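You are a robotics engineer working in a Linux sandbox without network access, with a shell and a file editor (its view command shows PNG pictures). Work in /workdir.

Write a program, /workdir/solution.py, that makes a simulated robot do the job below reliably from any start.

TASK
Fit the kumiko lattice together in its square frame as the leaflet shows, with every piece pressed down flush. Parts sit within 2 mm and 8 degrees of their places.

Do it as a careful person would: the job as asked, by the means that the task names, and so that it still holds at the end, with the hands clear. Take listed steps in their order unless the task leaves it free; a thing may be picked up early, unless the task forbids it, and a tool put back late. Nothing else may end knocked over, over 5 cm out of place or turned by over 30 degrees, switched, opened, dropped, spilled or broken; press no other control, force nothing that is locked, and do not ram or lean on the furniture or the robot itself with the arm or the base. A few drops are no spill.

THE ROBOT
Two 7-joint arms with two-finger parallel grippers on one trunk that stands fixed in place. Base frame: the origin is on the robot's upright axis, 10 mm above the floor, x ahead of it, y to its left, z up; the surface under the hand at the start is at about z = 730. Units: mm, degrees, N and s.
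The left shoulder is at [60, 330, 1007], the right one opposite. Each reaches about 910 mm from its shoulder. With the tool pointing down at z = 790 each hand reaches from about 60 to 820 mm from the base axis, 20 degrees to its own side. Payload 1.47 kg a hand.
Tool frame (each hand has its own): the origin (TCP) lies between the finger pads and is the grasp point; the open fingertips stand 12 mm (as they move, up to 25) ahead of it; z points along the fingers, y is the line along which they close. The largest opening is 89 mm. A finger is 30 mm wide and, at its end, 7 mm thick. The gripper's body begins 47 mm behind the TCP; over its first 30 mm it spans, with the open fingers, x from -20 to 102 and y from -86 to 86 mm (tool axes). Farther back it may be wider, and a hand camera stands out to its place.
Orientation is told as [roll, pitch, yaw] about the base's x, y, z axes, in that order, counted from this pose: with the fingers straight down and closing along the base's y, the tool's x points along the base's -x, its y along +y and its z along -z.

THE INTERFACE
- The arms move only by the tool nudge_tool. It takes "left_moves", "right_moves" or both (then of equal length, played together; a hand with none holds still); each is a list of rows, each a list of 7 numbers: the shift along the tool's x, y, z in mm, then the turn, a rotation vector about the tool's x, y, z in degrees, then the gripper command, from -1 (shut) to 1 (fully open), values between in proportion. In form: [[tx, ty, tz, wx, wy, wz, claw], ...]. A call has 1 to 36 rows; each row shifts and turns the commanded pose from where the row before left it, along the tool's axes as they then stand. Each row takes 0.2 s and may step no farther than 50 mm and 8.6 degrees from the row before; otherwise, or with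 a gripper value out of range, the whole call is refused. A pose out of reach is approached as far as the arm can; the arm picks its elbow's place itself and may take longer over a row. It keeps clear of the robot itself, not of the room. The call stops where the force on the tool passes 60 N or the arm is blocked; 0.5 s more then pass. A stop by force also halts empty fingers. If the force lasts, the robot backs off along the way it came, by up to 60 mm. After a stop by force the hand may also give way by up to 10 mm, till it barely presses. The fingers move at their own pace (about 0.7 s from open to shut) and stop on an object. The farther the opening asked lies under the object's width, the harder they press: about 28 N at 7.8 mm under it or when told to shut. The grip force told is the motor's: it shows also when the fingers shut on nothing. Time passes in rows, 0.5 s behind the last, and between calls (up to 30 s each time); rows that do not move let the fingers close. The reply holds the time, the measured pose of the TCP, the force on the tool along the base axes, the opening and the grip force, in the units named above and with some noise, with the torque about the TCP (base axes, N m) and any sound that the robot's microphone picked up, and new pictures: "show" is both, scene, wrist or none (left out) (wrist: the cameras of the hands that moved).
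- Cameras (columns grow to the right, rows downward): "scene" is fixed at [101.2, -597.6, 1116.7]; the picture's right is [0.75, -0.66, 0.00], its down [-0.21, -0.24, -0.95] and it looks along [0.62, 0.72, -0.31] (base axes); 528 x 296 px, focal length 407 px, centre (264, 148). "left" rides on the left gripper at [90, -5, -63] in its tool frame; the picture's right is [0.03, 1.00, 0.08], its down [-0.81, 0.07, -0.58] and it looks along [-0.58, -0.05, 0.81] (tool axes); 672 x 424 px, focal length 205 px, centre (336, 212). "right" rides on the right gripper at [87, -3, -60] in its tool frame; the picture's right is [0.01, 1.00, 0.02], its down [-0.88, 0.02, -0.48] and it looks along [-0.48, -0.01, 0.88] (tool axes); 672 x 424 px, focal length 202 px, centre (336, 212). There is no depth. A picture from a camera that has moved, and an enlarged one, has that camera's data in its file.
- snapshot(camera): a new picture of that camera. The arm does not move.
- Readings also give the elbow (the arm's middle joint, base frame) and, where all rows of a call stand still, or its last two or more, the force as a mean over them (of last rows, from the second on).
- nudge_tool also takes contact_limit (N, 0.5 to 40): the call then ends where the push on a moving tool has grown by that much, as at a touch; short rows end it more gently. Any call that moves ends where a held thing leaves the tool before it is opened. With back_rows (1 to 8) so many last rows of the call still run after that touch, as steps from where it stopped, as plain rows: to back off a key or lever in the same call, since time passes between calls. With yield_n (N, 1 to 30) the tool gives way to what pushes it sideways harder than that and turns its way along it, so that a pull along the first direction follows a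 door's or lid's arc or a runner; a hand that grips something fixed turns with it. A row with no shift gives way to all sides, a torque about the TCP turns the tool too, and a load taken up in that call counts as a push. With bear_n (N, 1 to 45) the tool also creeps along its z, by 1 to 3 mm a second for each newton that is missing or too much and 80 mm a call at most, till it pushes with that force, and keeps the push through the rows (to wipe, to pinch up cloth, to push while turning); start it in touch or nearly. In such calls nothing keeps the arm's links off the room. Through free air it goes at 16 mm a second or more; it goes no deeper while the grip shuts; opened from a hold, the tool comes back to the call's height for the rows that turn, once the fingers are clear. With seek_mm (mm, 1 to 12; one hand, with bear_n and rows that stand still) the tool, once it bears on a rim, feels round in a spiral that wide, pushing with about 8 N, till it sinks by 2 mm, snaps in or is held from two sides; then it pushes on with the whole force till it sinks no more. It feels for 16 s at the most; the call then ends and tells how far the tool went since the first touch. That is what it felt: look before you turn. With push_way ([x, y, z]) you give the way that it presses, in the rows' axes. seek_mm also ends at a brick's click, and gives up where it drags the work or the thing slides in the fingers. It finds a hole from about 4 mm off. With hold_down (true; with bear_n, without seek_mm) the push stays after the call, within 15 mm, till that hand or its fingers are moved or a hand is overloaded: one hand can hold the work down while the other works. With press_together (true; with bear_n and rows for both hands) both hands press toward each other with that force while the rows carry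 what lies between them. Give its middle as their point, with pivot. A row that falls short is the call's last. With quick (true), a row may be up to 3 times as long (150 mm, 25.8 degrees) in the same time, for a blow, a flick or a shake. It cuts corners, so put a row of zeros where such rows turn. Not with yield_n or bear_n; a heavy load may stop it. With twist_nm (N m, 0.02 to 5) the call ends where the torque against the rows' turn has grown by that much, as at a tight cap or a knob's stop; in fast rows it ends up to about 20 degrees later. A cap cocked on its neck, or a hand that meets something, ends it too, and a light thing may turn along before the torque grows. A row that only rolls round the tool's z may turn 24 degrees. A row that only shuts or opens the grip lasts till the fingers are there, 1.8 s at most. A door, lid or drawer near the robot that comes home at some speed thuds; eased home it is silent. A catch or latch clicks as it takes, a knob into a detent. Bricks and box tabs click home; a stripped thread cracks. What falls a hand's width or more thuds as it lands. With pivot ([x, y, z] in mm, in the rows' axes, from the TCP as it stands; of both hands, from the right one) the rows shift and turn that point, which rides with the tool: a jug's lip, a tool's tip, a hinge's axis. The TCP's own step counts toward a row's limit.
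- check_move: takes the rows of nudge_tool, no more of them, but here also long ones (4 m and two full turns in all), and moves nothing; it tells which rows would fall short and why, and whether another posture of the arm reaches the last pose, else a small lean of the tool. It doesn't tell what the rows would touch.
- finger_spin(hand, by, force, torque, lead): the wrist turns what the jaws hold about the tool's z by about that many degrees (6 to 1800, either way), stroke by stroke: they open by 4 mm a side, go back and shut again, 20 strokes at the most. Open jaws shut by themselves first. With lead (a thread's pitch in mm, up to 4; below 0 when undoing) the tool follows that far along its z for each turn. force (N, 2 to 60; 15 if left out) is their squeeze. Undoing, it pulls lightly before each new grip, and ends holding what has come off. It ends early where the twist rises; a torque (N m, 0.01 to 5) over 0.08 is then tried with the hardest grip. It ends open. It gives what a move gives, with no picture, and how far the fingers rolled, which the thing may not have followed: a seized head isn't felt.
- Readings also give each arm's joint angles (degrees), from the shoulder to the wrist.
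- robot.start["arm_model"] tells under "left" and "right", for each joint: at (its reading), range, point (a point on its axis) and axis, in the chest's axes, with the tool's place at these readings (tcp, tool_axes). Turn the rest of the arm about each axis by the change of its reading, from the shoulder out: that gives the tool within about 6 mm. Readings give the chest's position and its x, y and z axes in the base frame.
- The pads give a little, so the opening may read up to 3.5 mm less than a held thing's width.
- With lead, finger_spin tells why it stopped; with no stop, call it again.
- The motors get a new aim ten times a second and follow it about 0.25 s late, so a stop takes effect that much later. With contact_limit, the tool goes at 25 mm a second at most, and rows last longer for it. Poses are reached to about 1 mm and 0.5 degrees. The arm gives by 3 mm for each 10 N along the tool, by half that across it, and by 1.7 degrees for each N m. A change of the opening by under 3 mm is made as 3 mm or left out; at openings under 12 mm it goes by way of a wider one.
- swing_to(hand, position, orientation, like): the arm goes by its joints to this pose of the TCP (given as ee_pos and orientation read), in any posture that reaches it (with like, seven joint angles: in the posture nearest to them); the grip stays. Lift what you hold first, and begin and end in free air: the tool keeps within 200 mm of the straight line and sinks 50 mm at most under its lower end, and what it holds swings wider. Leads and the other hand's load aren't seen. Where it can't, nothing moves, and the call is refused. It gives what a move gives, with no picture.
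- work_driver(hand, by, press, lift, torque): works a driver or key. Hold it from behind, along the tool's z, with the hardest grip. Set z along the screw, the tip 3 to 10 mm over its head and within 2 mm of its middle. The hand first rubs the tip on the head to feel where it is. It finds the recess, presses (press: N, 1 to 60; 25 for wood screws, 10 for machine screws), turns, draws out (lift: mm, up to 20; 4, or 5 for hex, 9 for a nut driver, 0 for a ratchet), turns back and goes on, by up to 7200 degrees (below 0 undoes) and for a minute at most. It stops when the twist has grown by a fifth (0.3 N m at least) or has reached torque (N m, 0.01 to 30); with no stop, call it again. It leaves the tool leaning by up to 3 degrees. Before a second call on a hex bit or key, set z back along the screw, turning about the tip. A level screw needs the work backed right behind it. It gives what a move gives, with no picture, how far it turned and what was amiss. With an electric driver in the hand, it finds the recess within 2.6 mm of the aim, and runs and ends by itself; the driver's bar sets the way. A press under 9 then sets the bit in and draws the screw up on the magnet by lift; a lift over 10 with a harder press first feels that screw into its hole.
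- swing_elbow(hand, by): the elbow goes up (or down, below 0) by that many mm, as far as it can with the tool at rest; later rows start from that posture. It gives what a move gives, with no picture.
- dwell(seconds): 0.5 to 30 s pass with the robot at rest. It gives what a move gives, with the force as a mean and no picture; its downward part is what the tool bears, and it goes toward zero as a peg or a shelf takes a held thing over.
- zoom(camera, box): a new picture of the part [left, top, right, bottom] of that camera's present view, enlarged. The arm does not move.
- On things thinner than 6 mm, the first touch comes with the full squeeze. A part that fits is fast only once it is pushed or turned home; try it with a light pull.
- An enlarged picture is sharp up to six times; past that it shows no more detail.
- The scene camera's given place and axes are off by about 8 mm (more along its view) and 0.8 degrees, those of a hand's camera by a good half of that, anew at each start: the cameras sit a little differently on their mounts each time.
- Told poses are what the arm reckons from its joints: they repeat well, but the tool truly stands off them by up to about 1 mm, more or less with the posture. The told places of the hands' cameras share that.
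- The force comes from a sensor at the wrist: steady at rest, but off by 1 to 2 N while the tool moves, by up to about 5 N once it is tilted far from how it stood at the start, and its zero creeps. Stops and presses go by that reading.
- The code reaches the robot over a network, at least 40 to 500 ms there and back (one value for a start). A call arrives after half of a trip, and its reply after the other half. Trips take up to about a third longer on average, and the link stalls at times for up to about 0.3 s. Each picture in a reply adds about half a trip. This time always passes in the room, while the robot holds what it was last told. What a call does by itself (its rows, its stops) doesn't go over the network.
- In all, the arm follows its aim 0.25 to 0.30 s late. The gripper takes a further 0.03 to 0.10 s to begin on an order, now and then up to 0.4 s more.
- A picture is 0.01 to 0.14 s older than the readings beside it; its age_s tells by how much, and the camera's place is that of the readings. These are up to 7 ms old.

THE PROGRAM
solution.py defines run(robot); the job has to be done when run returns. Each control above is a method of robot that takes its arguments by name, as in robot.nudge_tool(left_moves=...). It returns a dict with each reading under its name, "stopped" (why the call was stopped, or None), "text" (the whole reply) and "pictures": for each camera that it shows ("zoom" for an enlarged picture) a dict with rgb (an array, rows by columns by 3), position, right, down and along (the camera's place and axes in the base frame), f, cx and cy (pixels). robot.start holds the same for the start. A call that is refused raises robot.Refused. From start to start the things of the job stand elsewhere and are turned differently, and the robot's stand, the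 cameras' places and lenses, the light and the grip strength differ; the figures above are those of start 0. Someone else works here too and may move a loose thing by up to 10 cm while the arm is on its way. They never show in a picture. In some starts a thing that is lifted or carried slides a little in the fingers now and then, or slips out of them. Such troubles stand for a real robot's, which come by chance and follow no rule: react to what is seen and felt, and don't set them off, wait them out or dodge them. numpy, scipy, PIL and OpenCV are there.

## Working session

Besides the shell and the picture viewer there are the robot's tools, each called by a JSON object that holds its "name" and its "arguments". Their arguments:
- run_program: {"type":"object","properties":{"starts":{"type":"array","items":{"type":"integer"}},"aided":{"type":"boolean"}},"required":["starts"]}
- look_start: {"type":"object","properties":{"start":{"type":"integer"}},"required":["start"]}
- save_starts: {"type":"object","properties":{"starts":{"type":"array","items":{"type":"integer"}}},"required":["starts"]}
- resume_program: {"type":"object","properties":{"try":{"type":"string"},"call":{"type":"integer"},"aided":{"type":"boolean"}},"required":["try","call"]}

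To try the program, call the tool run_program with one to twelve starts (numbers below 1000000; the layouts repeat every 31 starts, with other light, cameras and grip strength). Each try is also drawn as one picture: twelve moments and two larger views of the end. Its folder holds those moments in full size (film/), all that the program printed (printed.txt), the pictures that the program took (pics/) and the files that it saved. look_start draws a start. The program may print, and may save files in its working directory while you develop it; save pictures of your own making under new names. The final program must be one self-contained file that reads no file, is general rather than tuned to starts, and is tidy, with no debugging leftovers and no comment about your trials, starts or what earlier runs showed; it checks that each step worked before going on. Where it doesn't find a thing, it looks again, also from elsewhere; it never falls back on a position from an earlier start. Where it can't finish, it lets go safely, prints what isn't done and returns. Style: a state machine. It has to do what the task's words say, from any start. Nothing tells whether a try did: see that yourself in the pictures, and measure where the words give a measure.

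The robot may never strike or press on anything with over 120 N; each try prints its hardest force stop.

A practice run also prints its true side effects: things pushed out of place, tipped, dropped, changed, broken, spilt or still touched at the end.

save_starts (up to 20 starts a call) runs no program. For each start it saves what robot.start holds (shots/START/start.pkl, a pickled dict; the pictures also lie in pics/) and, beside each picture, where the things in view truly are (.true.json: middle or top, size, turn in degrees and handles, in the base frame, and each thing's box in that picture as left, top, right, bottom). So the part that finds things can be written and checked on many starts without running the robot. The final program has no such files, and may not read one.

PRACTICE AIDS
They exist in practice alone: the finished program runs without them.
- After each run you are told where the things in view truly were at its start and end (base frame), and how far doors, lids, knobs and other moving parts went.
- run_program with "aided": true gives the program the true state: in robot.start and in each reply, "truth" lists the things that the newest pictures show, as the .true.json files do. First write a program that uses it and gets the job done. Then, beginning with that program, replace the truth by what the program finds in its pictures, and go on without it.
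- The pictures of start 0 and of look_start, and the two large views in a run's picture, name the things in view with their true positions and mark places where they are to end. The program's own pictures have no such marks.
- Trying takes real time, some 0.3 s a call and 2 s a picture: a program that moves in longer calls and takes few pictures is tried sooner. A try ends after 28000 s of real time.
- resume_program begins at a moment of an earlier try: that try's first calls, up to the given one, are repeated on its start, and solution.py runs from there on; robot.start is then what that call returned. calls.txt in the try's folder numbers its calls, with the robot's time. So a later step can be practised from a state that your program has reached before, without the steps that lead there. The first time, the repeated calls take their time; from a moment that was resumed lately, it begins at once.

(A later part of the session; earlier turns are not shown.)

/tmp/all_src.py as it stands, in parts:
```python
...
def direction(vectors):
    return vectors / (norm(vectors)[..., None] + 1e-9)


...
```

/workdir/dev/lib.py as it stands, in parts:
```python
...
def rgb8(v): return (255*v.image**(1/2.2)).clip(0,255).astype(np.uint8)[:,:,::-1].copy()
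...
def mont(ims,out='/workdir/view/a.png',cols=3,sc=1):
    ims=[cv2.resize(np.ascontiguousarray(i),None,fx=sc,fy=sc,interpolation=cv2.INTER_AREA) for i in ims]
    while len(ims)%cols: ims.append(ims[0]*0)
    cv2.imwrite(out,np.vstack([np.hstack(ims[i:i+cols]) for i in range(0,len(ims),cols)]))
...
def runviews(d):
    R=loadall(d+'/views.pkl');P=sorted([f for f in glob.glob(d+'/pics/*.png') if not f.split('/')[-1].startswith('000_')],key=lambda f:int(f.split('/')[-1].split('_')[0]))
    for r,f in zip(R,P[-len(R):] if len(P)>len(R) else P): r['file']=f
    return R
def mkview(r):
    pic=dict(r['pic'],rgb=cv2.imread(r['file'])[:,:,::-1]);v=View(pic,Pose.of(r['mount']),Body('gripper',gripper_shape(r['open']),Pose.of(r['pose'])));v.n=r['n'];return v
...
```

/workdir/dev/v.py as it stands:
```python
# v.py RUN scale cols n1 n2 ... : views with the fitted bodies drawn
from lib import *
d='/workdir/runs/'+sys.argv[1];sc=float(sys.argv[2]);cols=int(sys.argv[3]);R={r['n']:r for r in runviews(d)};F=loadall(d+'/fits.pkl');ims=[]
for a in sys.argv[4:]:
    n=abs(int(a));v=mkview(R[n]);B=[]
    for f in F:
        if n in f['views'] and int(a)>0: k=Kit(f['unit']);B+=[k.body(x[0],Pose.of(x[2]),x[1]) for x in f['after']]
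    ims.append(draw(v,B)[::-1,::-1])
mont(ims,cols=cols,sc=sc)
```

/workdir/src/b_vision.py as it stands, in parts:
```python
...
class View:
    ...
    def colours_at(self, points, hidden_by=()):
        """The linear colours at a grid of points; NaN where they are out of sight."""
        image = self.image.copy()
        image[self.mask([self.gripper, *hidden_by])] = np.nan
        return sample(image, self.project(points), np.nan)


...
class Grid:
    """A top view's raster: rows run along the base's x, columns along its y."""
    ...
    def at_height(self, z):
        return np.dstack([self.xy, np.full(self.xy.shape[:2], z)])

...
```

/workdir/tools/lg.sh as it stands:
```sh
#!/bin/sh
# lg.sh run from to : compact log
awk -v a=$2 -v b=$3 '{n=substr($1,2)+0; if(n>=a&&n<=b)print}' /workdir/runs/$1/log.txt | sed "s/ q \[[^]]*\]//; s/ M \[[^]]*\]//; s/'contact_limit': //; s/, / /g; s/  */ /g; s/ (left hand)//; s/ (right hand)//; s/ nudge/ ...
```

{"name": "run_program", "arguments": {"starts": [193,196,197]}}

```text
start 193: the program ran to its end; ended at 1203 s after 393 calls; force stops 0; side effects: none; picture: runs/017_start193/film.png
truly, at the start (base frame, mm): lattice frame middle [683.0, 106.0, 760.0], turned -82.0 degrees; long bar middle [655.0, 246.0, 754.0], turned 8.0 degrees; long bar middle [668.0, 295.0, 754.0], turned 7.0 degrees; long bar middle [661.0, 322.0, 754.0], turned 4.0 degrees; long bar middle [644.0, 353.0, 754.0], turned 6.0 degrees; cross piece middle [759.0, -34.0, 754.0], turned 18.0 degrees; cross piece middle [744.0, -85.0, 754.0], turned 22.0 degrees; cross piece middle [743.0, -117.0, 754.0], turned 32.0 degrees; cross piece middle [767.0, -185.0, 754.0], turned 31.0 degrees; cross piece middle [607.0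, -54.0, 754.0], turned -177.0 degrees; cross piece middle [645.0, -89.0, 754.0], turned -3.0 degrees; cross piece middle [630.0, -132.0, 754.0], turned 9.0 degrees; cross piece middle [653.0, -159.0, 754.0], turned -165.0 degrees; green diamond middle [492.0, 151.0, 752.0], turned 78.0 degrees; green diamond middle [659.0, -212.0, 754.0], turned 12.0 degrees; green diamond middle [678.0, 421.0, 754.0], turned -81.0 degrees
truly, at the end (base frame, mm): lattice frame middle [683.0, 106.0, 760.0], turned -82.0 degrees; long bar middle [549.0, 35.0, 779.0], turned -16.0 degrees; long bar middle [719.0, 111.0, 766.0], turned -82.0 degrees; long bar middle [386.0, -23.0, 741.0], turned 0.0 degrees; long bar middle [644.0, 353.0, 754.0], turned 6.0 degrees; cross piece middle [759.0, -34.0, 754.0], turned 18.0 degrees; cross piece middle [744.0, -85.0, 754.0], turned 22.0 degrees; cross piece middle [743.0, -117.0, 754.0], turned 32.0 degrees; cross piece middle [767.0, -185.0, 754.0], turned 31.0 degrees; cross piece middle [607.0, -54.0, 754.0], turned -177.0 degrees; cross piece middle [645.0, -89.0, 754.0], turned -3.0 degrees; cross piece middle [630.0, -132.0, 754.0], turned 9.0 degrees; cross piece middle [653.0, -159.0, 754.0], turned -165.0 degrees; green diamond middle [492.0, 151.0, 752.0], turned 78.0 degrees; green diamond middle [659.0, -212.0, 754.0], turned 12.0 degrees; green diamond middle [678.0, 421.0, 754.0], turned -81.0 degrees
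Setback in set_down: the piece slipped out of the fingers
Setback in set_down: the piece did not come to rest
Setback in set_down: the piece did not come to rest
Setback in set_down: the piece did not come to rest
Setback in set_down: the piece did not come to rest
Setback in set_down: the piece did not come to rest
Setback in survey: the arm fell short of a pose
Not done: near long bar, left long bar, right long bar, far left lower cross piece, far right lower cross piece, near left lower cross piece, near right lower cross piece, far left upper cross piece, far right upper cross piece, near left upper cross piece, near right upper cross piece, far diamond, near diamond, left diamond, right diamond, ring.

start 196: the program ran to its end; ended at 1136 s after 526 calls; force stops 0; side effects: none; picture: runs/017_start196/film.png
truly, at the start (base frame, mm): lattice frame middle [715.0, -76.0, 754.0], turned -97.0 degrees; long bar middle [741.0, 73.0, 748.0], turned -7.0 degrees; long bar middle [750.0, 123.0, 748.0], turned -5.0 degrees; long bar middle [757.0, 139.0, 748.0], turned 172.0 degrees; long bar middle [746.0, 204.0, 748.0], turned 179.0 degrees; cross piece middle [759.0, -240.0, 748.0], turned -14.0 degrees; cross piece middle [735.0, -282.0, 748.0], turned -9.0 degrees; cross piece middle [718.0, -304.0, 748.0], turned -15.0 degrees; cross piece middle [749.0, -397.0, 748.0], turned -33.0 degrees; cross piece middle [658.0, -204.0, 748.0], turned 179.0 degrees; cross piece middle [624.0, -271.0, 748.0], turned 165.0 degrees; cross piece middle [606.0, -291.0, 748.0], turned 162.0 degrees; cross piece middle [617.0, -359.0, 748.0], turned -173.0 degrees; green diamond middle [447.0, -16.0, 740.0], turned -162.0 degrees; green diamond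 middle [713.0, 307.0, 745.0], turned -145.0 degrees; green diamond middle [774.0, 253.0, 748.0], turned -37.0 degrees
truly, at the end (base frame, mm): lattice frame middle [715.0, -76.0, 754.0], turned -97.0 degrees; long bar middle [751.0, -80.0, 760.0], turned 83.0 degrees; long bar middle [680.0, -72.0, 760.0], turned -97.0 degrees; long bar middle [711.0, -111.0, 760.0], turned 173.0 degrees; long bar middle [720.0, -41.0, 760.0], turned 173.0 degrees; cross piece middle [778.0, -155.0, 760.0], turned -52.0 degrees; cross piece middle [653.0, 4.0, 760.0], turned -51.0 degrees; cross piece middle [636.0, -139.0, 760.0], turned 39.0 degrees; cross piece middle [794.0, -13.0, 760.0], turned 38.0 degrees; cross piece middle [650.0, -217.0, 748.0], turned -161.0 degrees; cross piece middle [470.0, -137.0, 734.0], turned 173.0 degrees; cross piece middle [386.0, -362.0, 740.0], turned -180.0 degrees; cross piece middle [794.0, -12.0, 760.0], turned -51.0 degrees; green diamond middle [447.0, -16.0, 740.0], turned -162.0 degrees; green diamond middle [775.0, 254.0, 748.0], turned -37.0 degrees; green diamond middle [898.0, 208.0, 748.0], turned -95.0 degrees
Setback in hand_over: stopped in row 7 (left hand): the arm was blocked (forearm on something outside); the commanded pose is now the measured one
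Setback in survey: the arm fell short of a pose
Setback in survey: the arm fell short of a pose
Setback in survey: the arm fell short of a pose
Setback in survey: the arm fell short of a pose
Setback in survey: the arm fell short of a pose
Setback in survey: the arm fell short of a pose
Not done: far right upper cross piece, near left upper cross piece, near right upper cross piece, far diamond, near diamond, left diamond, right diamond, ring.

start 197: the program ran to its end; ended at 1170 s after 516 calls; force stops 0; side effects: none; picture: runs/017_start197/film.png
truly, at the start (base frame, mm): lattice frame middle [701.0, 70.0, 753.0], turned -91.0 degrees; long bar middle [681.0, 216.0, 748.0], turned 5.0 degrees; long bar middle [710.0, 281.0, 748.0], turned -3.0 degrees; long bar middle [706.0, 305.0, 748.0], turned -1.0 degrees; long bar middle [691.0, 359.0, 748.0], turned -7.0 degrees; cross piece middle [737.0, -69.0, 748.0], turned -11.0 degrees; cross piece middle [746.0, -124.0, 748.0], turned -12.0 degrees; cross piece middle [602.0, -262.0, 748.0], turned 19.0 degrees; cross piece middle [720.0, -202.0, 748.0], turned 26.0 degrees; cross piece middle [634.0, -93.0, 748.0], turned 12.0 degrees; cross piece middle [636.0, -123.0, 748.0], turned -159.0 degrees; cross piece middle [636.0, -163.0, 748.0], turned -146.0 degrees; cross piece middle [618.0, -207.0, 748.0], turned -133.0 degrees; green diamond middle [552.0, 312.0, 748.0], turned -75.0 degrees; green diamond middle [655.0, 417.0, 748.0], turned -146.0 degrees; green diamond middle [754.0, 411.0, 748.0], turned -108.0 degrees
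truly, at the end (base frame, mm): lattice frame middle [701.0, 71.0, 753.0], turned -91.0 degrees; long bar middle [735.0, 70.0, 759.0], turned 89.0 degrees; long bar middle [668.0, 71.0, 759.0], turned 89.0 degrees; long bar middle [702.0, 104.0, 759.0], turned -1.0 degrees; long bar middle [701.0, 38.0, 759.0], turned -1.0 degrees; cross piece middle [637.0, 138.0, 759.0], turned -46.0 degrees; cross piece middle [769.0, 135.0, 759.0], turned 43.0 degrees; cross piece middle [634.0, 5.0, 759.0], turned 43.0 degrees; cross piece middle [765.0, 2.0, 759.0], turned 134.0 degrees; cross piece middle [769.0, 134.0, 759.0], turned -46.0 degrees; cross piece middle [766.0, 2.0, 759.0], turned -136.0 degrees; cross piece middle [634.0, 5.0, 759.0], turned -46.0 degrees; cross piece middle [637.0, 138.0, 759.0], turned -136.0 degrees; green diamond middle [635.0, 73.0, 759.0], turned -1.0 degrees; green diamond middle [768.0, 69.0, 759.0], turned 179.0 degrees; green diamond middle [703.0, 137.0, 759.0], turned 179.0 degrees
Setback in line_up: the frame is not where it was
The lattice is complete.
```

```bash
cd /workdir; ls runs | tail -8; tools/ev.py 017 | cut -c1-900; tools/sm.py 017_start193 017_start196 | cut -c1-420
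```

```text
014_start162
014_start163
014_start164
014_start165
014_start166
017_start193
017_start196
017_start197
193 [393] 1202s F11 v0.77 p0.1..0.2 i0.85/0.6 found17 shove@68 found16 shove@92 found16 set_down@123 {124 TROUBLE the piece slipped out of the fingers} found15 found15 hand_over@172 set_down@179 {183 TROUBLE the piece did not come to rest} found10 found11 set_down@223 {227 TROUBLE the piece did not come to rest} found10 found11 set_down@267 {271 TROUBLE the piece did not come to rest} found10 found12 set_down@311 {315 TROUBLE the piece did not come to rest} found10 found12 set_down@355 {359 TROUBLE the piece did not come to rest} found10 {387 NOTE miss [ 1.  -9.2 -0.2  0.  -0.2 -0.2]} {388 NOTE miss [ 0.9 -9.5 -0.3 -0.1 -0.2 -0.2]} {388 TROUBLE the arm fell short of a pose} => Not done: near long bar, left long bar, right long bar, far 
196 [526] 1136s F13 v0.56 p-0.9..0.4 i0.68/1.9 found17 shove@69 found16 slid-9@105 set_down@286 shove@314 found8 shove@338 found8 shove@362 found7 found7 set_down@416 hand_over@429 {436 TROUBLE stopped in row 7 (left hand): the arm was blocked (forearm on something } {447 NOTE miss [-4.   6.6 -0.8 -0.   0.2 -0.3]} {449 NOTE miss [-170.7    7.1   61.1   -0.1    0.2   -0.2]} {450 NOTE miss [-167.6    8.7   58.8   -0.2    0.2   -0.7]} {450 TROUBLE the arm fell short of a pose} {451 NOTE miss [ 159.5 -316.1  -10.9   -0.4  -20.3   -0.6]} {464 NOTE miss [-170.4    1.2   59.9   -0.1   -0.3   -0.1]} {465 NOTE miss [-168.7    1.6   59.3   -0.1   -0.2   -0.1]} {465 TROUBLE the arm fell short of a pose} {466 NOTE miss [ 151.1 -322.5  -11.    -0.2  -20.2   -0.7]} {479 NOTE miss [-164.     0.1   59.6   -0.1   -0.1   -0.2]} {480 NOTE miss [-161.8    1.2   58.8   -0.2   -0.1   -0.7]} {480 TROUBLE the a
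197 [516] 1170s F23 v0.25 p-0.6..1.8 i0.46/1.3 found17 {159 TROUBLE the frame is not where it was} found12 set_down@178 slid3@194 set_down@217 slid3@234 slid3@260 {373 NOTE miss [-1.3  0.6 -5.8 -0.4  0.3 -0.1]} slid7@479 rev0.90 => The lattice is complete.
== 017_start193
 <survey@23> {40 found 17 [('r', 0, 0.63), ('d', 0, 0.62), ('c', 180, 0.57)] [('b', 90,}
[40] flb L l0 d16 m-79 c2.3 v0.77 |h0.7,-0.6,-0.1 s1 p0.1 p0.2 i0.5/0.85
[68] <shove@68> SHOVE b0 L w-54 t39 c6.9 <survey@74> {92 found 16 [('c', 0, 0.62), ('c', 180, 0.6), ('c', 180, 0.55)] [('b', 18}
[92] <shove@92> SHOVE b0 L w-74 t39 c6.9 <survey@98> {116 found 16 [('c', 180, 0.62), ('c', 180, 0.6), ('c', 180, 0.56)] [('b', }
[116] nlb L l22 d16 m-104 c6.1 v0.84 <set_down@123> {124 TROUBLE the piece slipped out of the fingers} <recover@124> <survey@125> {143 found 15 [('c', 180, 0.6), ('c', 0, 0.6), ('c', 180, 0.55)] [('b', 180} {165 found 15 [('c', 0, 0.6), ('c', 180, 0.55), ('c', 180, 0.54)] [('b', 18}
[165] nlb L l0 d16 m-50 c2.0 v0.89 <hand_over@172>
[179] <set_down@179> {183 TROUBLE the piece did not come to rest} <recover@183> <survey@184> {201 found 10 [('d', 0, 0.64), ('c', 0, 0.63), ('c', 180, 0.6)] [('b', 180,} {223 found 11 [('c', 180, 0.51), ('c', 180, 0.47), ('c', 180, 0.42)] [('b',}
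[223] <set_down@223> {227 TROUBLE the piece did not come to rest} <recover@227> <survey@228> {245 found 10 [('d', 0, 0.64), ('c', 180, 0.62), ('c', 0, 0.62)] [('b', 180} {267 found 11 [('c', 180, 0.48), ('c', 180, 0.46), ('c', 180, 0.39)] [('b',}
[267] <set_down@267> {271 TROUBLE the piece did not come to rest} <recover@271> <survey@272> {289 found 10 [('c', 180, 0.64), ('c', 0, 0.64), ('c', 180, 0.64)] [('b', 1} {311 found 12 [('c', 180, 0.45), ('c', 0, 0.41), ('c', 180, 0.4)] [('b', 90}
[311] <set_down@311> {315 TROUBLE the piece did not come to rest} <recover@315> <survey@316> {333 found 10 [('d', 0, 0.64), ('r', 0, 0.63), ('c', 0, 0.62)] [('b', 180, } {355 found 12 [('c', 180, 0.45), ('c', 0, 0.41), ('c', 180, 0.38)] [('b', 1}
[355] <set_down@355> {359 TROUBLE the piece did not come to rest} <recover@359> <survey@360> {377 found 10 [('r', 0, 0.64), ('c', 180, 0.63), ('c', 0, 0.62)] [('b', 180} {387 NOTE miss [ 1.  -9.2 -0.2  0.  -0.2 -0.2]} {388 NOTE miss [ 0.9 -9.5 -0.3 -0.1 -0.2 -0.2]} {388 TROUBLE the arm fell short of a pose} <finish@388> {393 END real 1651}
== 017_start196
 <survey@23> {40 found 17 [('c', 180, 0.62), ('c', 180, 0.62), ('c', 180, 0.57)] [('b',}
[40] flb R l15 d16 m-69 c3.0 v0.78 |h-0.2,-0.3,-0.3 s1 p-0.8 p-0.9 i1.2/0.79
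[69] <shove@69> SHOVE b180 L w54 t0 c5.8 <survey@76> {94 found 16 [('c', 0, 0.63), ('c', 180, 0.62), ('c', 180, 0.61)] [('b', 1}
[94] nlb L l0 d16 m-78 c2.6 v0.81 |h-1.1,-8.9,-0.1 s1 p0.2 p0.2 i0.5/0.80
[121] llb L l0 d16 m-78 c1.8 v0.88 |h-0.5,-0.3,0.3 s0 p0.1 p-0.2 i0.5/0.91
[147] rlb L l8 d16 m-80 c2.2 v0.85 |h0.2,-0.7,-0.0 s8 w0 p0.2 p0.1 i0.3/0.87
[174] fllcp R l29 d16 m-1 c2.5 v0.68 |h-0.1,-1.0,-0.2 s2 p-0.8 p-0.8 i1.3/0.72
[201] frlcp R l22 d16 m0 c2.8 v0.57 |h2.0,0.3,-0.2 s1 p-0.7 p-0.3 i0.3/0.68
[227] nllcp R l8 d16 m3 c3.8 v0.56 |h0.7,0.3,-0.4 s1 p-0.5 p-0.4 i1.9/0.76
[253] nrlcp R l0 d16 m0 c1.0 v0.58 |h0.2,0.2,-0.6 s1 p-0.8 p-0.9 i1.1/0.78
[279] flucp R l0 d16 m0 c4.5 v0.63 <set_down@286>
[291] flucp L l29 d16 m-14 c3.6 v0.81 |h0.6,1.4,-0.9 s11 p0.4 i-0.7/0.75
[314] <shove@314> SHOVE c180 R w72 t0 c4.8 <survey@321> {338 found 8 [('d', 0, 0.7), ('c', 90, 0.64), ('c', 90, 0.61)] [('c', 180, }
[338] <shove@338> SHOVE c180 R w-94 t0 c7.4 <survey@345> {362 found 8 [('c', 180, 0.65), ('c', 90, 0.64), ('c', 90, 0.62)] [('c', 18}
[362] <shove@362> SHOVE c180 R w-94 t39 c8.6 <survey@369> {386 found 7 [('d', 0, 0.7), ('c', 90, 0.63), ('c', 90, 0.61)] [('c', 90, 0} {408 found 7 [('r', 0, 0.69), ('c', 90, 0.68), ('c', 90, 0.67)] [('c', 180,}
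[408] frucp R l0 d5 m31 c2.9 v0.76 <set_down@416>
[421] frucp L l29 d5 m-35 c6.0 v0.69 <hand_over@429> {436 TROUBLE stopped in row 7 (left hand): the arm was blocked (forearm on } <recover@436> <survey@436> {447 NOTE miss [-4.   6.6 -0.8 -0.   0.2 -0.3]} {449 NOTE miss [-170.7    7.1   61.1   -0.1    0.2   -0.2]} {450 NOTE miss [-167.6    8.7   58.8   -0.2    0.2   -0.7]} {450 TROUBLE the arm fell short of a pose} <recover@450> <survey@450> {451 NOTE miss [ 159.5 -3
```

```bash
cd /workdir && tools/lg.sh 017_start193 68 74 | grep -v STATE; tools/lg.sh 017_start193 92 98 | grep -v "STATE\|fit"; tools/lg.sh 017_start193 116 124 | grep -v STATE; echo; for r in "314 321" "338 345" "362 369"; do tools/lg.sh 017_start196 $r | grep -v "STATE\|fit\|found"; done
```

```text
[68] fit fit_lattice frame 1 moved [0.32 0.02 0.08 0.01 0. 0.08] sup 0.64
[68] fit inspect bar 1 moved [ 0.04 0.23 0.54 -0.06 0.05 0.01] sup 0.85
[68] RES inspect [ 0.04 0.23 0.54 -0.06 0.05 0.01] 0.85
[68] plan SHOVE b0 L w-54 t39 c6.9 op at [654.9 246.4 754.4 0.1 0. 7.7]
[69] . l 13 t 185.7 [774.8 269.7 816.2] [0.1 40.2 -172.0] F [0.2 -0.8 -0.1] op 0.0 g 18.5 
[70] . l 3 {2.5} t 187.0 [775.8 269.5 806.3] [0.1 40.2 -172.1] F [-0.1 -0.4 -0.1] op 0.0 g 18.0 
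[71] . l 16 {3.0} t 190.9 [775.4 269.3 776.7] [-0.1 39.9 -172.5] F [-0.2 -0.5 -0.1] op 0.0 g 17.9 
[72] . l 14 {4.0} t 192.7 [763.0 267.5 777.9] [-0.1 39.9 -172.5] F [0.1 -0.8 -0.1] op 0.0 g 17.6 S 5: TOUCH; 
[73] . l 2 t 193.8 [765.4 268.2 776.9] [-0.1 39.9 -172.5] F [-0.4 -0.5 -0.4] op 0.0 g 18.2 
[74] . l 5 t 195.7 [765.1 268.7 806.6] [-0.1 39.9 -172.5] F [-0.4 -0.5 0.0] op 0.0 g 18.0 
[92] found 16 [('c' 0 0.62) ('c' 180 0.6) ('c' 180 0.55)] [('b' 180 0.2) ('b' 90 0.12)]
[92] plan SHOVE b0 L w-74 t39 c6.9 op at [644.9 245.2 754.3 0.1 0. 7.9]
[93] . l 13 t 262.2 [767.0 270.4 816.6] [-0.3 40.0 -172.0] F [-0.2 -0.7 0.4] op 0.0 g 18.1 
[94] . l 3 {2.5} t 263.5 [765.2 268.7 805.9] [-0.3 40.0 -172.0] F [-0.1 -0.8 0.4] op 0.0 g 18.4 
[95] . l 15 {3.0} t 267.2 [764.8 268.5 776.3] [0.3 40.2 -172.0] F [-0.3 -0.4 0.3] op 0.0 g 17.5 
[96] . l 19 {4.0} t 268.9 [754.3 267.6 776.8] [0.3 40.2 -172.0] F [-0.4 -0.5 0.1] op 0.0 g 17.8 S 5: TOUCH; 
[97] . l 2 t 270.0 [756.8 268.0 776.3] [0.3 40.2 -172.0] F [-0.1 -0.5 0.0] op 0.0 g 17.9 
[98] . l 5 t 271.7 [756.5 267.8 805.9] [0.3 40.3 -172.0] F [-0.5 -0.6 -0.2] op 0.0 g 18.6 
[116] fit fit_lattice frame 2 moved [-0.08 0.03 0.3 0.08 -0.07 -0.02] sup 0.70
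[116] found 16 [('c' 180 0.62) ('c' 180 0.6) ('c' 180 0.56)] [('b' 180 0.12) ('b' 90 0.12)]
[116] plan L l22 d16 m-104 c6.1 op 16.0 at [637. 244.2 754.3 0.1 0. 7.9]
[117] . l 11 t 337.2 [518.4 229.7 810.4] [-0.3 21.8 -171.8] F [-0.6 -0.7 0.1] op 15.6 g 0.0 
[118] fit refit bar 1 moved [ 0.25 -0.39 0.09 -0.12 -0. 0. ] sup 0.85
[118] RES seen 0.84
[119] . l 2 t 338.7 [519.5 228.4 806.6] [0.0 22.2 -172.3] F [-0.3 -0.1 0.1] op 15.6 g 0.0 
[120] . l 3 {3.0} t 340.1 [519.3 229.2 796.0] [0.0 22.2 -172.2] F [0.1 0.0 0.1] op 15.6 g 0.1 
[121] . l 10 {3.0} t 342.8 [518.4 228.8 776.0] [0.2 21.7 -171.9] F [-0.6 -0.4 -0.2] op 15.6 g 0.2 
[122] . l 2 t 344.2 [518.5 228.8 776.2] [0.2 21.8 -171.9] F [0.1 -0.8 0.7] op 9.7 g 24.8 
[123] . l 3 t 345.5 [518.2 228.9 783.8] [0.2 21.7 -171.9] F [-0.1 -0.4 -0.4] op 9.7 g 24.3 
[124] . l 21 t 349.6 [441.1 105.9 825.0] [0.3 21.9 96.3] F [-0.1 0.0 -0.2] op 0.0 g 20.2 S 18: the held thing left the tool; 
[124] TROUBLE the piece slipped out of the fingers

[314] RES inspect [-0.38 0.63 -0.68 0.13 -0.1 0.51] 0.75
[314] plan SHOVE c180 R w72 t0 c4.8 op at [ 625.1 -270.6 748.9 -0.1 -0. -15.1]
[315] . l 18 t 656.3 [402.1 362.9 997.8] [0.5 -0.1 179.8] F [-0.5 -0.6 0.7] op 88.7 g 0.1 
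[316] . r 12 t 659.5 [566.1 -246.6 806.7] [0.2 0.0 164.9] F [0.0 -0.3 0.7] op 0.0 g 22.5 
[317] . r 3 {2.5} t 660.8 [565.9 -247.9 796.3] [-0.2 0.1 164.9] F [0.1 -0.1 0.4] op 0.0 g 22.7 
[318] . r 15 {3.0} t 664.5 [565.9 -247.9 766.9] [-0.3 0.1 164.9] F [0.0 -0.2 0.5] op 0.0 g 22.9 
[319] . r 19 {4.0} t 668.9 [637.0 -266.9 766.1] [0.2 -0.1 164.9] F [0.0 -0.1 0.4] op 0.0 g 22.4 
[320] . r 2 t 670.0 [634.9 -266.5 766.5] [0.2 0.0 164.9] F [0.3 -0.2 0.3] op 0.0 g 23.2 
[321] . r 5 t 671.6 [635.6 -266.5 796.8] [0.2 0.0 164.9] F [0.2 -0.1 0.5] op 0.0 g 22.6 
[338] plan SHOVE c180 R w-94 t0 c7.4 op at [ 658.9 -204. 749.1 -0. 0. -1.5]
[339] . l 10 t 724.4 [399.5 358.5 1000.4] [0.0 0.1 180.0] F [-0.5 -0.4 0.9] op 88.7 g 0.0 
[340] . r 18 t 729.2 [719.8 -220.4 806.4] [-0.1 -0.1 -91.3] F [0.2 -0.5 0.3] op 0.0 g 23.0 
[341] . r 3 {2.5} t 730.5 [720.6 -222.3 797.8] [-0.1 -0.1 -91.3] F [-0.1 -0.2 0.5] op 0.0 g 22.7 
[342] . r 16 {3.0} t 734.3 [720.2 -221.6 767.3] [0.1 0.4 -91.4] F [0.1 -0.3 0.2] op 0.0 g 22.4 
[343] . r 24 {4.0} t 739.8 [624.0 -218.8 766.5] [0.1 0.0 -91.9] F [0.1 -0.3 0.4] op 0.0 g 23.0 
[344] . r 2 t 740.8 [626.4 -218.9 766.2] [0.1 0.0 -91.8] F [0.2 -0.2 0.4] op 0.0 g 22.8 
[345] . r 6 t 742.7 [626.7 -218.7 797.0] [0.1 0.0 -91.8] F [0.2 0.1 0.4] op 0.0 g 23.0 
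[362] plan SHOVE c180 R w-94 t39 c8.6 op at [ 655.2 -200.1 749. 0. 0. -1.5]
[363] . l 10 t 796.0 [400.2 359.8 1001.2] [0.0 -0.2 -179.9] F [-0.5 -0.5 0.7] op 88.7 g 0.1 
[364] . r 14 t 800.1 [709.5 -217.6 809.2] [0.2 39.8 178.8] F [-0.2 0.4 -2.1] op 0.0 g 23.3 
[365] . r 3 {2.5} t 801.3 [710.7 -216.7 800.3] [0.3 39.8 178.8] F [-0.2 0.5 -2.0] op 0.0 g 23.1 
[366] . r 15 {3.0} t 805.0 [709.9 -216.3 770.8] [-0.3 40.0 178.4] F [-0.3 0.3 -2.1] op 0.0 g 22.3 
[367] . r 24 {4.0} t 807.6 [681.0 -217.1 771.2] [-0.2 40.0 178.5] F [-0.8 -1.0 -2.2] op 0.0 g 22.1 S 9: TOUCH; 
[368] . r 2 t 808.7 [683.5 -217.1 771.4] [0.0 40.2 178.4] F [-0.5 -2.6 -1.4] op 0.0 g 22.2 
[369] . r 5 t 810.3 [683.1 -215.5 800.9] [-0.2 40.1 178.4] F [-0.3 0.4 -2.2] op 0.0 g 22.4 
```

```bash
cd /workdir/dev && cat > tv.py <<'EOF'
# tv.py RUN x y half z n1 n2 ..: top views (from the survey that ended at call n) round (x,y)
from lib import *
d='/workdir/runs/'+sys.argv[1];x,y,h,z=map(float,sys.argv[2:6]);R=runviews(d);ims=[]
for n in map(int,sys.argv[6:]):
    V=[mkview(r) for r in [r for r in R if r['n']<=n][-8:]];P=Grid((x-h,y-h),(x+h,y+h),h/190).at_height(z)
    v=max(V,key=lambda v:direction(v.pose.t-(x,y,z))[2]*np.isfinite(v.colours_at(P)).mean()**.3)
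    ims.append((255*np.nan_to_num(v.colours_at(P))**(1/2.2)).astype(np.uint8)[::-1,::-1,::-1])
mont(ims,cols=min(4,len(ims)))
EOF
python tv.py 017_start196 640 -270 130 757 40 338 362 386; cp ../view/a.png ../view/b.png; python tv.py 017_start193 650 270 170 763 40 92 116 143; python -c "
from lib import *
mont([cv2.imread('../view/b.png'),cv2.imread('../view/a.png')],cols=1)"
```

```text
(no output)
```

View /workdir/view/a.png

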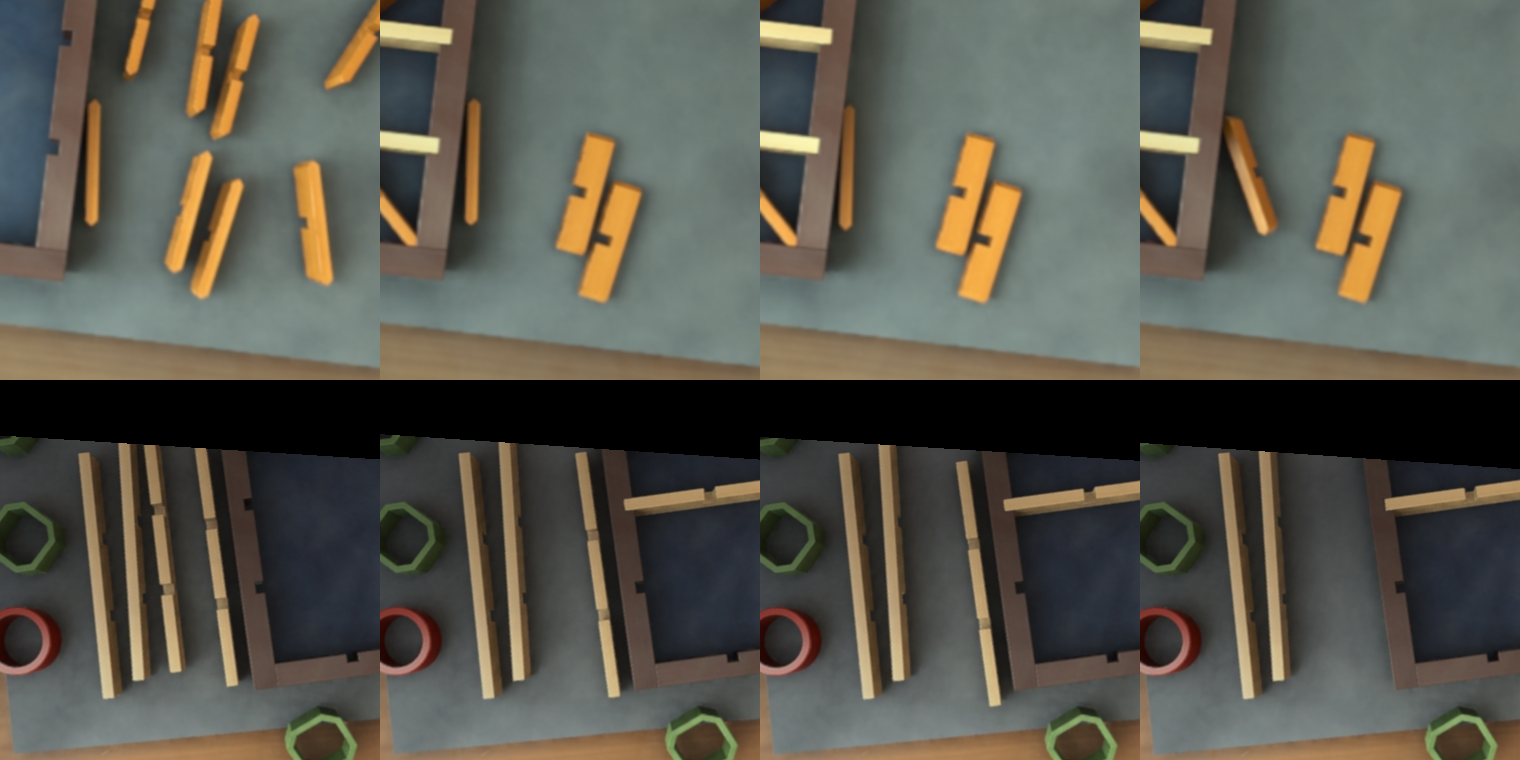

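```bash
cd /workdir; tools/lg.sh 017_start193 171 184 | grep -v STATE; awk '{n=substr($1,2)+0; if((n>=173&&n<=179))print}' runs/017_start193/log.txt | grep -o "q \[[^]]*\]"; echo; tools/lg.sh 017_start196 427 450 | grep -v STATE;  awk '{n=substr($1,2)+0; if((n>=430&&n<=437)||(n>=445&&n<=450))print}' runs/017_start196/log.txt | grep -o "q \[[^]]*\]"; ls runs/017_start19[36]/film
```

```text
[171] . l 2 t 493.7 [610.4 317.7 771.5] [0.0 -0.3 -176.1] F [-0.3 -0.1 0.2] op 9.7 g 24.4 
[172] . l 4 t 495.2 [610.1 317.8 779.5] [0.0 -0.3 -176.1] F [-0.6 -0.3 -0.5] op 9.7 g 24.5 
[173] . l 18 t 499.5 [430.3 12.8 832.8] [45.0 -0.1 -179.8] F [-0.4 0.2 -0.4] op 9.7 g 24.8 
[174] . r 12 t 503.0 [477.3 -78.7 900.0] [-44.9 -0.4 -180.0] F [0.1 -0.2 -0.1] op 35.5 g 0.1 
[175] . r 3 t 504.5 [478.1 -35.7 857.1] [-45.1 0.0 -179.7] F [0.0 0.5 -0.4] op 35.5 g 0.1 
[176] . r 10 {4.0} t 507.2 [477.5 -14.9 836.7] [-45.1 0.0 -179.7] F [0.3 -0.1 -0.2] op 35.5 g 0.1 
[177] . r 2 t 508.7 [477.8 -15.2 836.8] [-45.1 0.1 -179.7] F [0.6 -0.2 0.0] op 19.2 g 24.8 
[178] . l 2 t 510.1 [430.3 12.8 832.8] [44.9 -0.1 -179.8] F [-0.4 -0.2 -0.3] op 14.1 g 0.0 
[179] . l 7 t 512.2 [430.8 76.7 897.3] [45.0 -0.1 -179.7] F [-0.3 -0.1 -0.3] op 14.1 g 0.1 
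[180] . l 13 t 515.5 [400.7 359.8 999.1] [0.0 0.3 179.6] F [-0.2 -0.4 0.0] op 14.1 g 0.0 
[181] . r 22 t 520.7 [453.0 -16.1 788.7] [0.0 0.0 -83.9] F [0.0 0.4 0.1] op 19.2 g 25.1 
[182] . r 4 {2.5} t 522.0 [453.2 -14.8 784.8] [0.0 0.0 -83.9] F [-0.2 0.1 0.0] op 19.2 g 25.5 S 3: TOUCH; 
[183] . r 18 {2.5} t 523.2 [453.9 -15.7 784.4] [0.0 0.1 -83.9] F [-0.3 0.4 0.6] op 19.2 g 25.3 S 2: TOUCH; 
[183] TROUBLE the piece did not come to rest
[184] . r 11 {8.0} t 526.1 [453.7 -15.1 814.7] [0.0 0.0 -83.9] F [0.2 0.0 0.1] op 19.2 g 25.3 
q [-76, -54, 95, 137, 106, 86, -37]
q [-44, 8, 62, 133, 56, 44, -25]
q [-35, 23, 61, 132, 51, 28, -23]
q [-29, 28, 59, 131, 50, 23, -23]
q [-29, 28, 59, 131, 50, 23, -23]
q [-76, -54, 95, 137, 106, 86, -37]
q [-75, -50, 80, 140, 93, 92, -38]

[427] . l 5 {3.0} t 950.5 [567.5 -292.1 771.1] [0.1 28.9 162.7] F [-0.6 -0.3 0.5] op 28.1 g 0.0 
[428] . l 2 t 951.7 [567.6 -292.1 771.1] [0.1 29.0 162.7] F [-0.7 -0.4 0.3] op 19.2 g 27.8 
[429] . l 3 t 953.0 [567.2 -292.6 779.0] [0.1 28.9 162.7] F [-1.1 -0.5 0.5] op 19.2 g 27.6 
[430] . l 18 t 957.2 [443.0 19.5 834.9] [48.6 20.5 -158.7] F [-0.7 0.2 0.3] op 19.2 g 27.9 
[431] . r 13 t 960.5 [493.3 -76.1 892.3] [-45.5 0.2 179.7] F [-2.0 1.4 -2.1] op 23.1 g 0.0 
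[432] . r 3 t 961.7 [493.3 -33.8 849.2] [-45.5 0.2 -180.0] F [-1.9 1.1 -2.0] op 23.1 g 0.0 
[433] . r 11 {4.0} t 964.6 [493.3 -11.8 827.5] [-45.2 0.7 -180.0] F [-1.9 1.0 -2.0] op 23.1 g 0.1 
[434] . r 2 t 965.8 [493.4 -11.6 827.6] [-45.3 0.6 179.9] F [-1.6 1.9 -1.8] op 7.7 g 27.9 
[435] . l 2 t 967.1 [442.1 19.9 834.9] [49.0 20.2 -158.5] F [-1.0 0.1 0.4] op 23.1 g 0.0 
[436] . l 7 t 970.0 [401.9 56.8 894.3] [49.2 20.5 -160.1] F [-0.7 0.6 0.2] op 23.1 g 0.0 S 7: the arm was blocked (forearm on something outside); 
[436] TROUBLE stopped in row 7: the arm was blocked (forearm on something outside); the commanded pose is now the measured one
[437] . l 14 t 974.0 [399.9 359.5 1000.4] [0.2 -0.2 -179.9] F [-0.5 -0.5 0.7] op 23.1 g 0.0 
[438] . r 13 t 977.3 [558.0 -185.0 981.5] [0.0 20.2 -180.0] F [-0.2 -0.3 -0.6] op 7.7 g 28.4 
[440] . r 11 t 980.3 [737.4 -185.7 979.9] [0.1 19.9 180.0] F [-0.1 0.1 -0.6] op 7.7 g 28.3 
[442] . r 12 t 983.5 [738.3 -395.1 981.5] [0.0 19.9 -179.9] F [-0.2 -0.1 -0.6] op 7.7 g 28.4 
[444] . r 12 t 986.9 [558.8 -395.3 980.9] [0.0 19.9 -179.9] F [0.0 -0.3 -0.6] op 7.7 g 27.5 
[446] . r 9 t 989.5 [400.2 -359.2 999.5] [0.1 0.1 -179.9] F [0.0 -0.4 0.6] op 7.7 g 28.0 
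[447] . l 14 t 993.2 [554.5 41.3 979.0] [-0.1 19.8 179.7] F [-0.7 -0.1 0.7] op 88.7 g 0.2 
[447] NOTE miss [-4. 6.6 -0.8 -0. 0.2 -0.3]
[449] . l 10 t 994.6 [556.7 41.8 980.1] [0.0 19.8 179.8] F [-0.8 -0.2 0.7] op 88.7 g 0.0 
[449] NOTE miss [-170.7 7.1 61.1 -0.1 0.2 -0.2]
[450] . l 6 t 995.5 [560.4 43.4 979.0] [0.0 19.8 179.3] F [-0.8 -0.3 0.5] op 88.7 g 0.1 
[450] NOTE miss [-167.6 8.7 58.8 -0.2 0.2 -0.7]
[450] TROUBLE the arm fell short of a pose
q [-49, 47, 74, 138, -154, 18, 166]
q [-95, -27, 103, 128, 82, 72, -37]
q [-98, -34, 112, 126, 91, 70, -39]
q [-99, -38, 116, 124, 95, 69, -40]
q [-99, -38, 116, 124, 95, 69, -40]
q [-49, 48, 75, 139, -154, 18, 166]
q [-73, 49, 92, 151, -136, 14, 145]
q [-136, -6, 128, 107, -175, -70, 170]
q [-77, -52, 53, 134, 39, 86, -42]
q [-116, -77, 69, 66, -92, -95, 176]
q [-116, -77, 69, 65, -92, -95, 176]
q [-117, -77, 69, 64, -92, -94, 175]
runs/017_start193/film:
00_0s.png
01_25s.png
02_61s.png
03_86s.png
04_143s.png
05_186s.png
06_279s.png
07_376s.png
08_516s.png
09_660s.png
10_948s.png
11_1203s.png

runs/017_start196/film:
00_0s.png
01_36s.png
02_64s.png
03_131s.png
04_194s.png
05_274s.png
06_382s.png
07_476s.png
08_656s.png
09_918s.png
10_1019s.png
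11_1136s.png
```

```bash
cd /workdir/dev && python - <<'EOF'
from lib import *
R=runviews('/workdir/runs/017_start193');print([r['n'] for r in R if 183<r['n']<202])
a=[rgb8(mkview(r)) for r in R if 183<r['n']<202]
f=sorted(glob.glob('/workdir/runs/017_start196/film/*'))
mont([a[0],a[1],cv2.resize(cv2.imread(f[-3]),(672,424)),cv2.resize(cv2.imread(f[-1]),(672,424))],cols=2)
EOF
```

```text
[186, 188, 190, 192, 195, 197, 199, 201]
```

View /workdir/view/a.png

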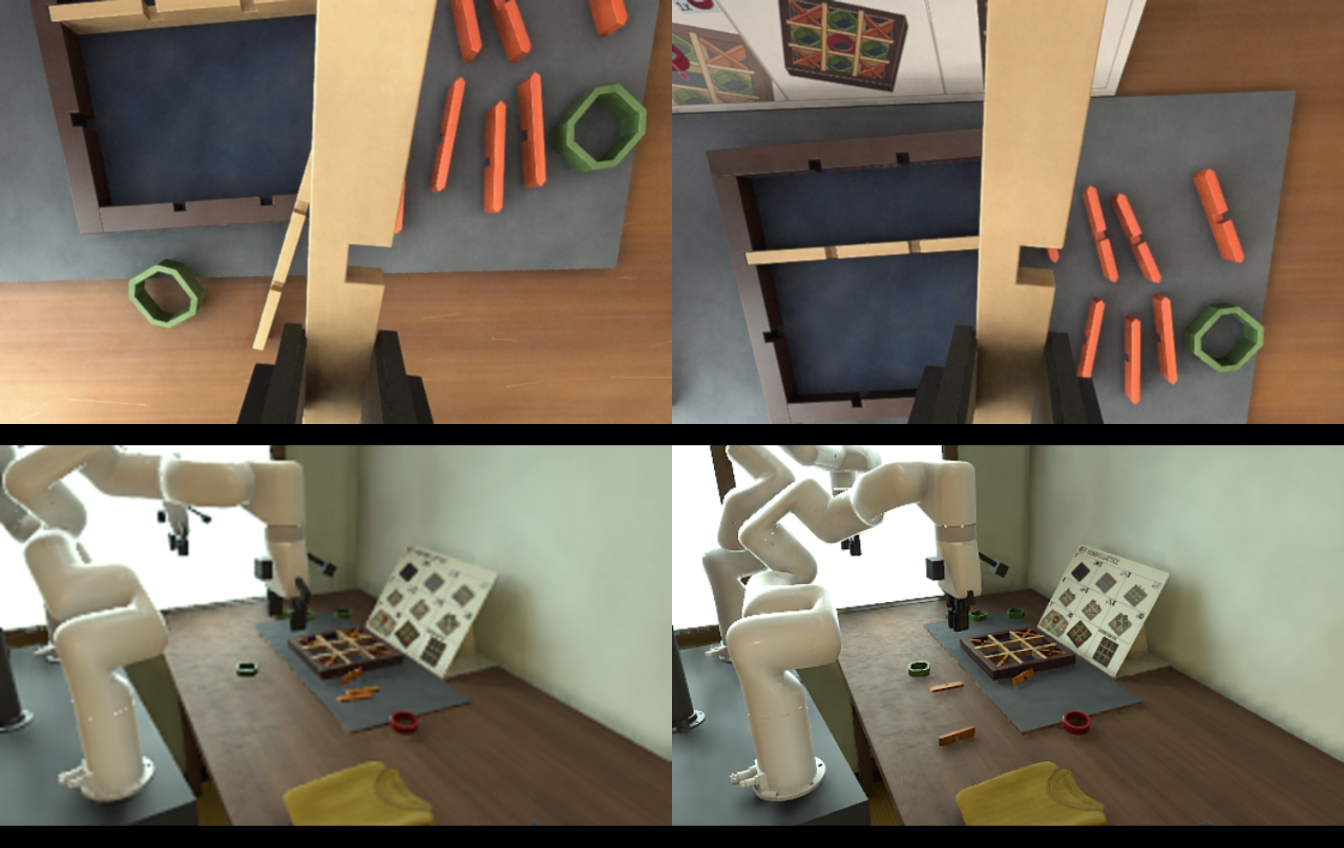

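```bash
cd /workdir && tools/sm.py 017_start197 | sed -n '7,11p;15,16p' | cut -c1-260; tools/lg.sh 017_start197 149 159 | grep -v STATE; tools/lg.sh 017_start197 178 186 | grep -v STATE; cd dev; python v.py 017_start197 0.75 3 150 158 159
```

```text
[148] fllcp L l36 d15 m-5 c3.3 v0.66 {159 TROUBLE the frame is not where it was} <recover@159> <survey@160> {178 found 12 [('c', 180, 0.51), ('c', 180, 0.47), ('d', 0, 0.37)] [('c', 9}
[178] <set_down@178>
[183] fllcp L l15 d15 m8 c2.3 v0.56 |h2.2,3.2,-1.0 s3 p-0.5 p-0.3 i-0.1/0.74
[209] frlcp R l0 d15 m0 c3.2 v0.65 <set_down@217>
[222] frlcp L l22 d15 m0 c2.2 v0.70 |h1.3,2.7,-0.9 s3 p-0.3 p-0.0 i0.8/0.81
[325] frucp R l29 d15 m-14 c3.5 v0.76 |h0.4,0.1,0.1 s6 p0.9 i0.3/0.88
[348] nlucp R l29 d15 m-14 c3.5 v0.83 |h0.1,-0.5,0.1 s13 p1.7 p1.5 {373 NOTE miss [-1.3  0.6 -5.8 -0.4  0.3 -0.1]} p1.8 i0.7/0.85
[149] . l 9 t 366.6 [737.2 -121.9 803.3] [0.4 36.0 167.9] F [0.3 0.3 0.1] op 15.5 g 0.0 
[150] fit refit cross 1 moved [ 0.26 -0.76 0.4 0.02 0.03 0. ] sup 0.67
[150] RES seen 0.66
[151] . l 2 t 368.6 [737.2 -123.0 799.4] [-0.2 36.3 167.1] F [0.3 0.4 0.3] op 15.5 g 0.1 
[152] . l 3 {3.0} t 370.2 [737.7 -123.2 788.3] [0.0 35.6 167.7] F [0.3 0.2 0.6] op 15.5 g 0.0 
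[153] . l 10 {3.0} t 373.2 [736.7 -122.6 770.9] [-0.2 36.3 167.6] F [0.1 0.0 0.4] op 15.5 g 0.2 
[154] . l 2 t 374.8 [736.7 -122.4 771.0] [-0.2 36.3 167.1] F [0.3 0.3 0.6] op 6.7 g 28.1 
[155] . l 4 t 376.5 [736.5 -122.4 777.9] [-0.2 36.2 167.1] F [0.5 0.4 0.2] op 6.7 g 28.1 
[156] . l 16 t 380.7 [762.3 128.8 817.6] [0.0 35.9 -136.3] F [0.2 0.8 0.1] op 6.7 g 27.9 
[157] . l 3 {2.5} t 382.3 [763.5 129.6 806.2] [0.7 35.9 -135.9] F [0.7 0.8 0.6] op 6.7 g 28.0 
[159] fit fit_lattice frame 5 moved [ 0.51 -0.9 0.24 0.04 -0.07 0.01] sup 0.39
[159] TROUBLE the frame is not where it was
[178] fit fit_lattice frame 5 moved [-0.44 -0.49 1.6 -0.25 -0.09 0.04] sup 0.65
[178] found 12 [('c' 180 0.51) ('c' 180 0.47) ('d' 0 0.37)] [('c' 90 0.11) ('c' 90 0.07)]
[179] . l 21 t 448.5 [488.1 23.0 786.5] [-0.1 36.0 89.4] F [-0.1 -0.2 0.1] op 6.7 g 28.3 
[180] . l 4 {2.5} t 450.2 [486.9 23.1 773.4] [-0.1 36.0 88.9] F [0.4 0.0 0.1] op 6.7 g 27.7 
[181] . l 13 {2.5} t 452.9 [486.8 22.9 761.7] [-0.1 36.0 88.8] F [0.1 -0.1 0.4] op 6.7 g 27.9 S 9: TOUCH; 
[182] . l 2 t 454.9 [486.9 23.0 761.6] [0.3 36.4 89.1] F [-0.3 -0.3 -0.1] op 12.6 g 0.0 
[183] . l 4 t 456.7 [486.8 22.9 781.3] [0.3 36.4 89.1] F [0.0 -0.2 0.0] op 12.6 g 0.1 
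[183] plan L l15 d15 m8 c2.3 op 15.8 at [486.9 13.3 737.6 -0. -0. -91. ]
[184] . l 9 t 459.5 [486.2 10.0 791.7] [0.1 14.8 89.0] F [0.1 0.3 0.0] op 15.2 g 0.1 
[185] fit refit cross 1 moved [-0.63 -1.96 -0.04 -0.13 0.03 -0.01] sup 0.56
[185] RES seen 0.56
[186] . l 2 t 461.5 [486.2 9.9 788.5] [0.1 14.8 89.0] F [0.0 0.5 0.2] op 15.2 g 0.0 
```

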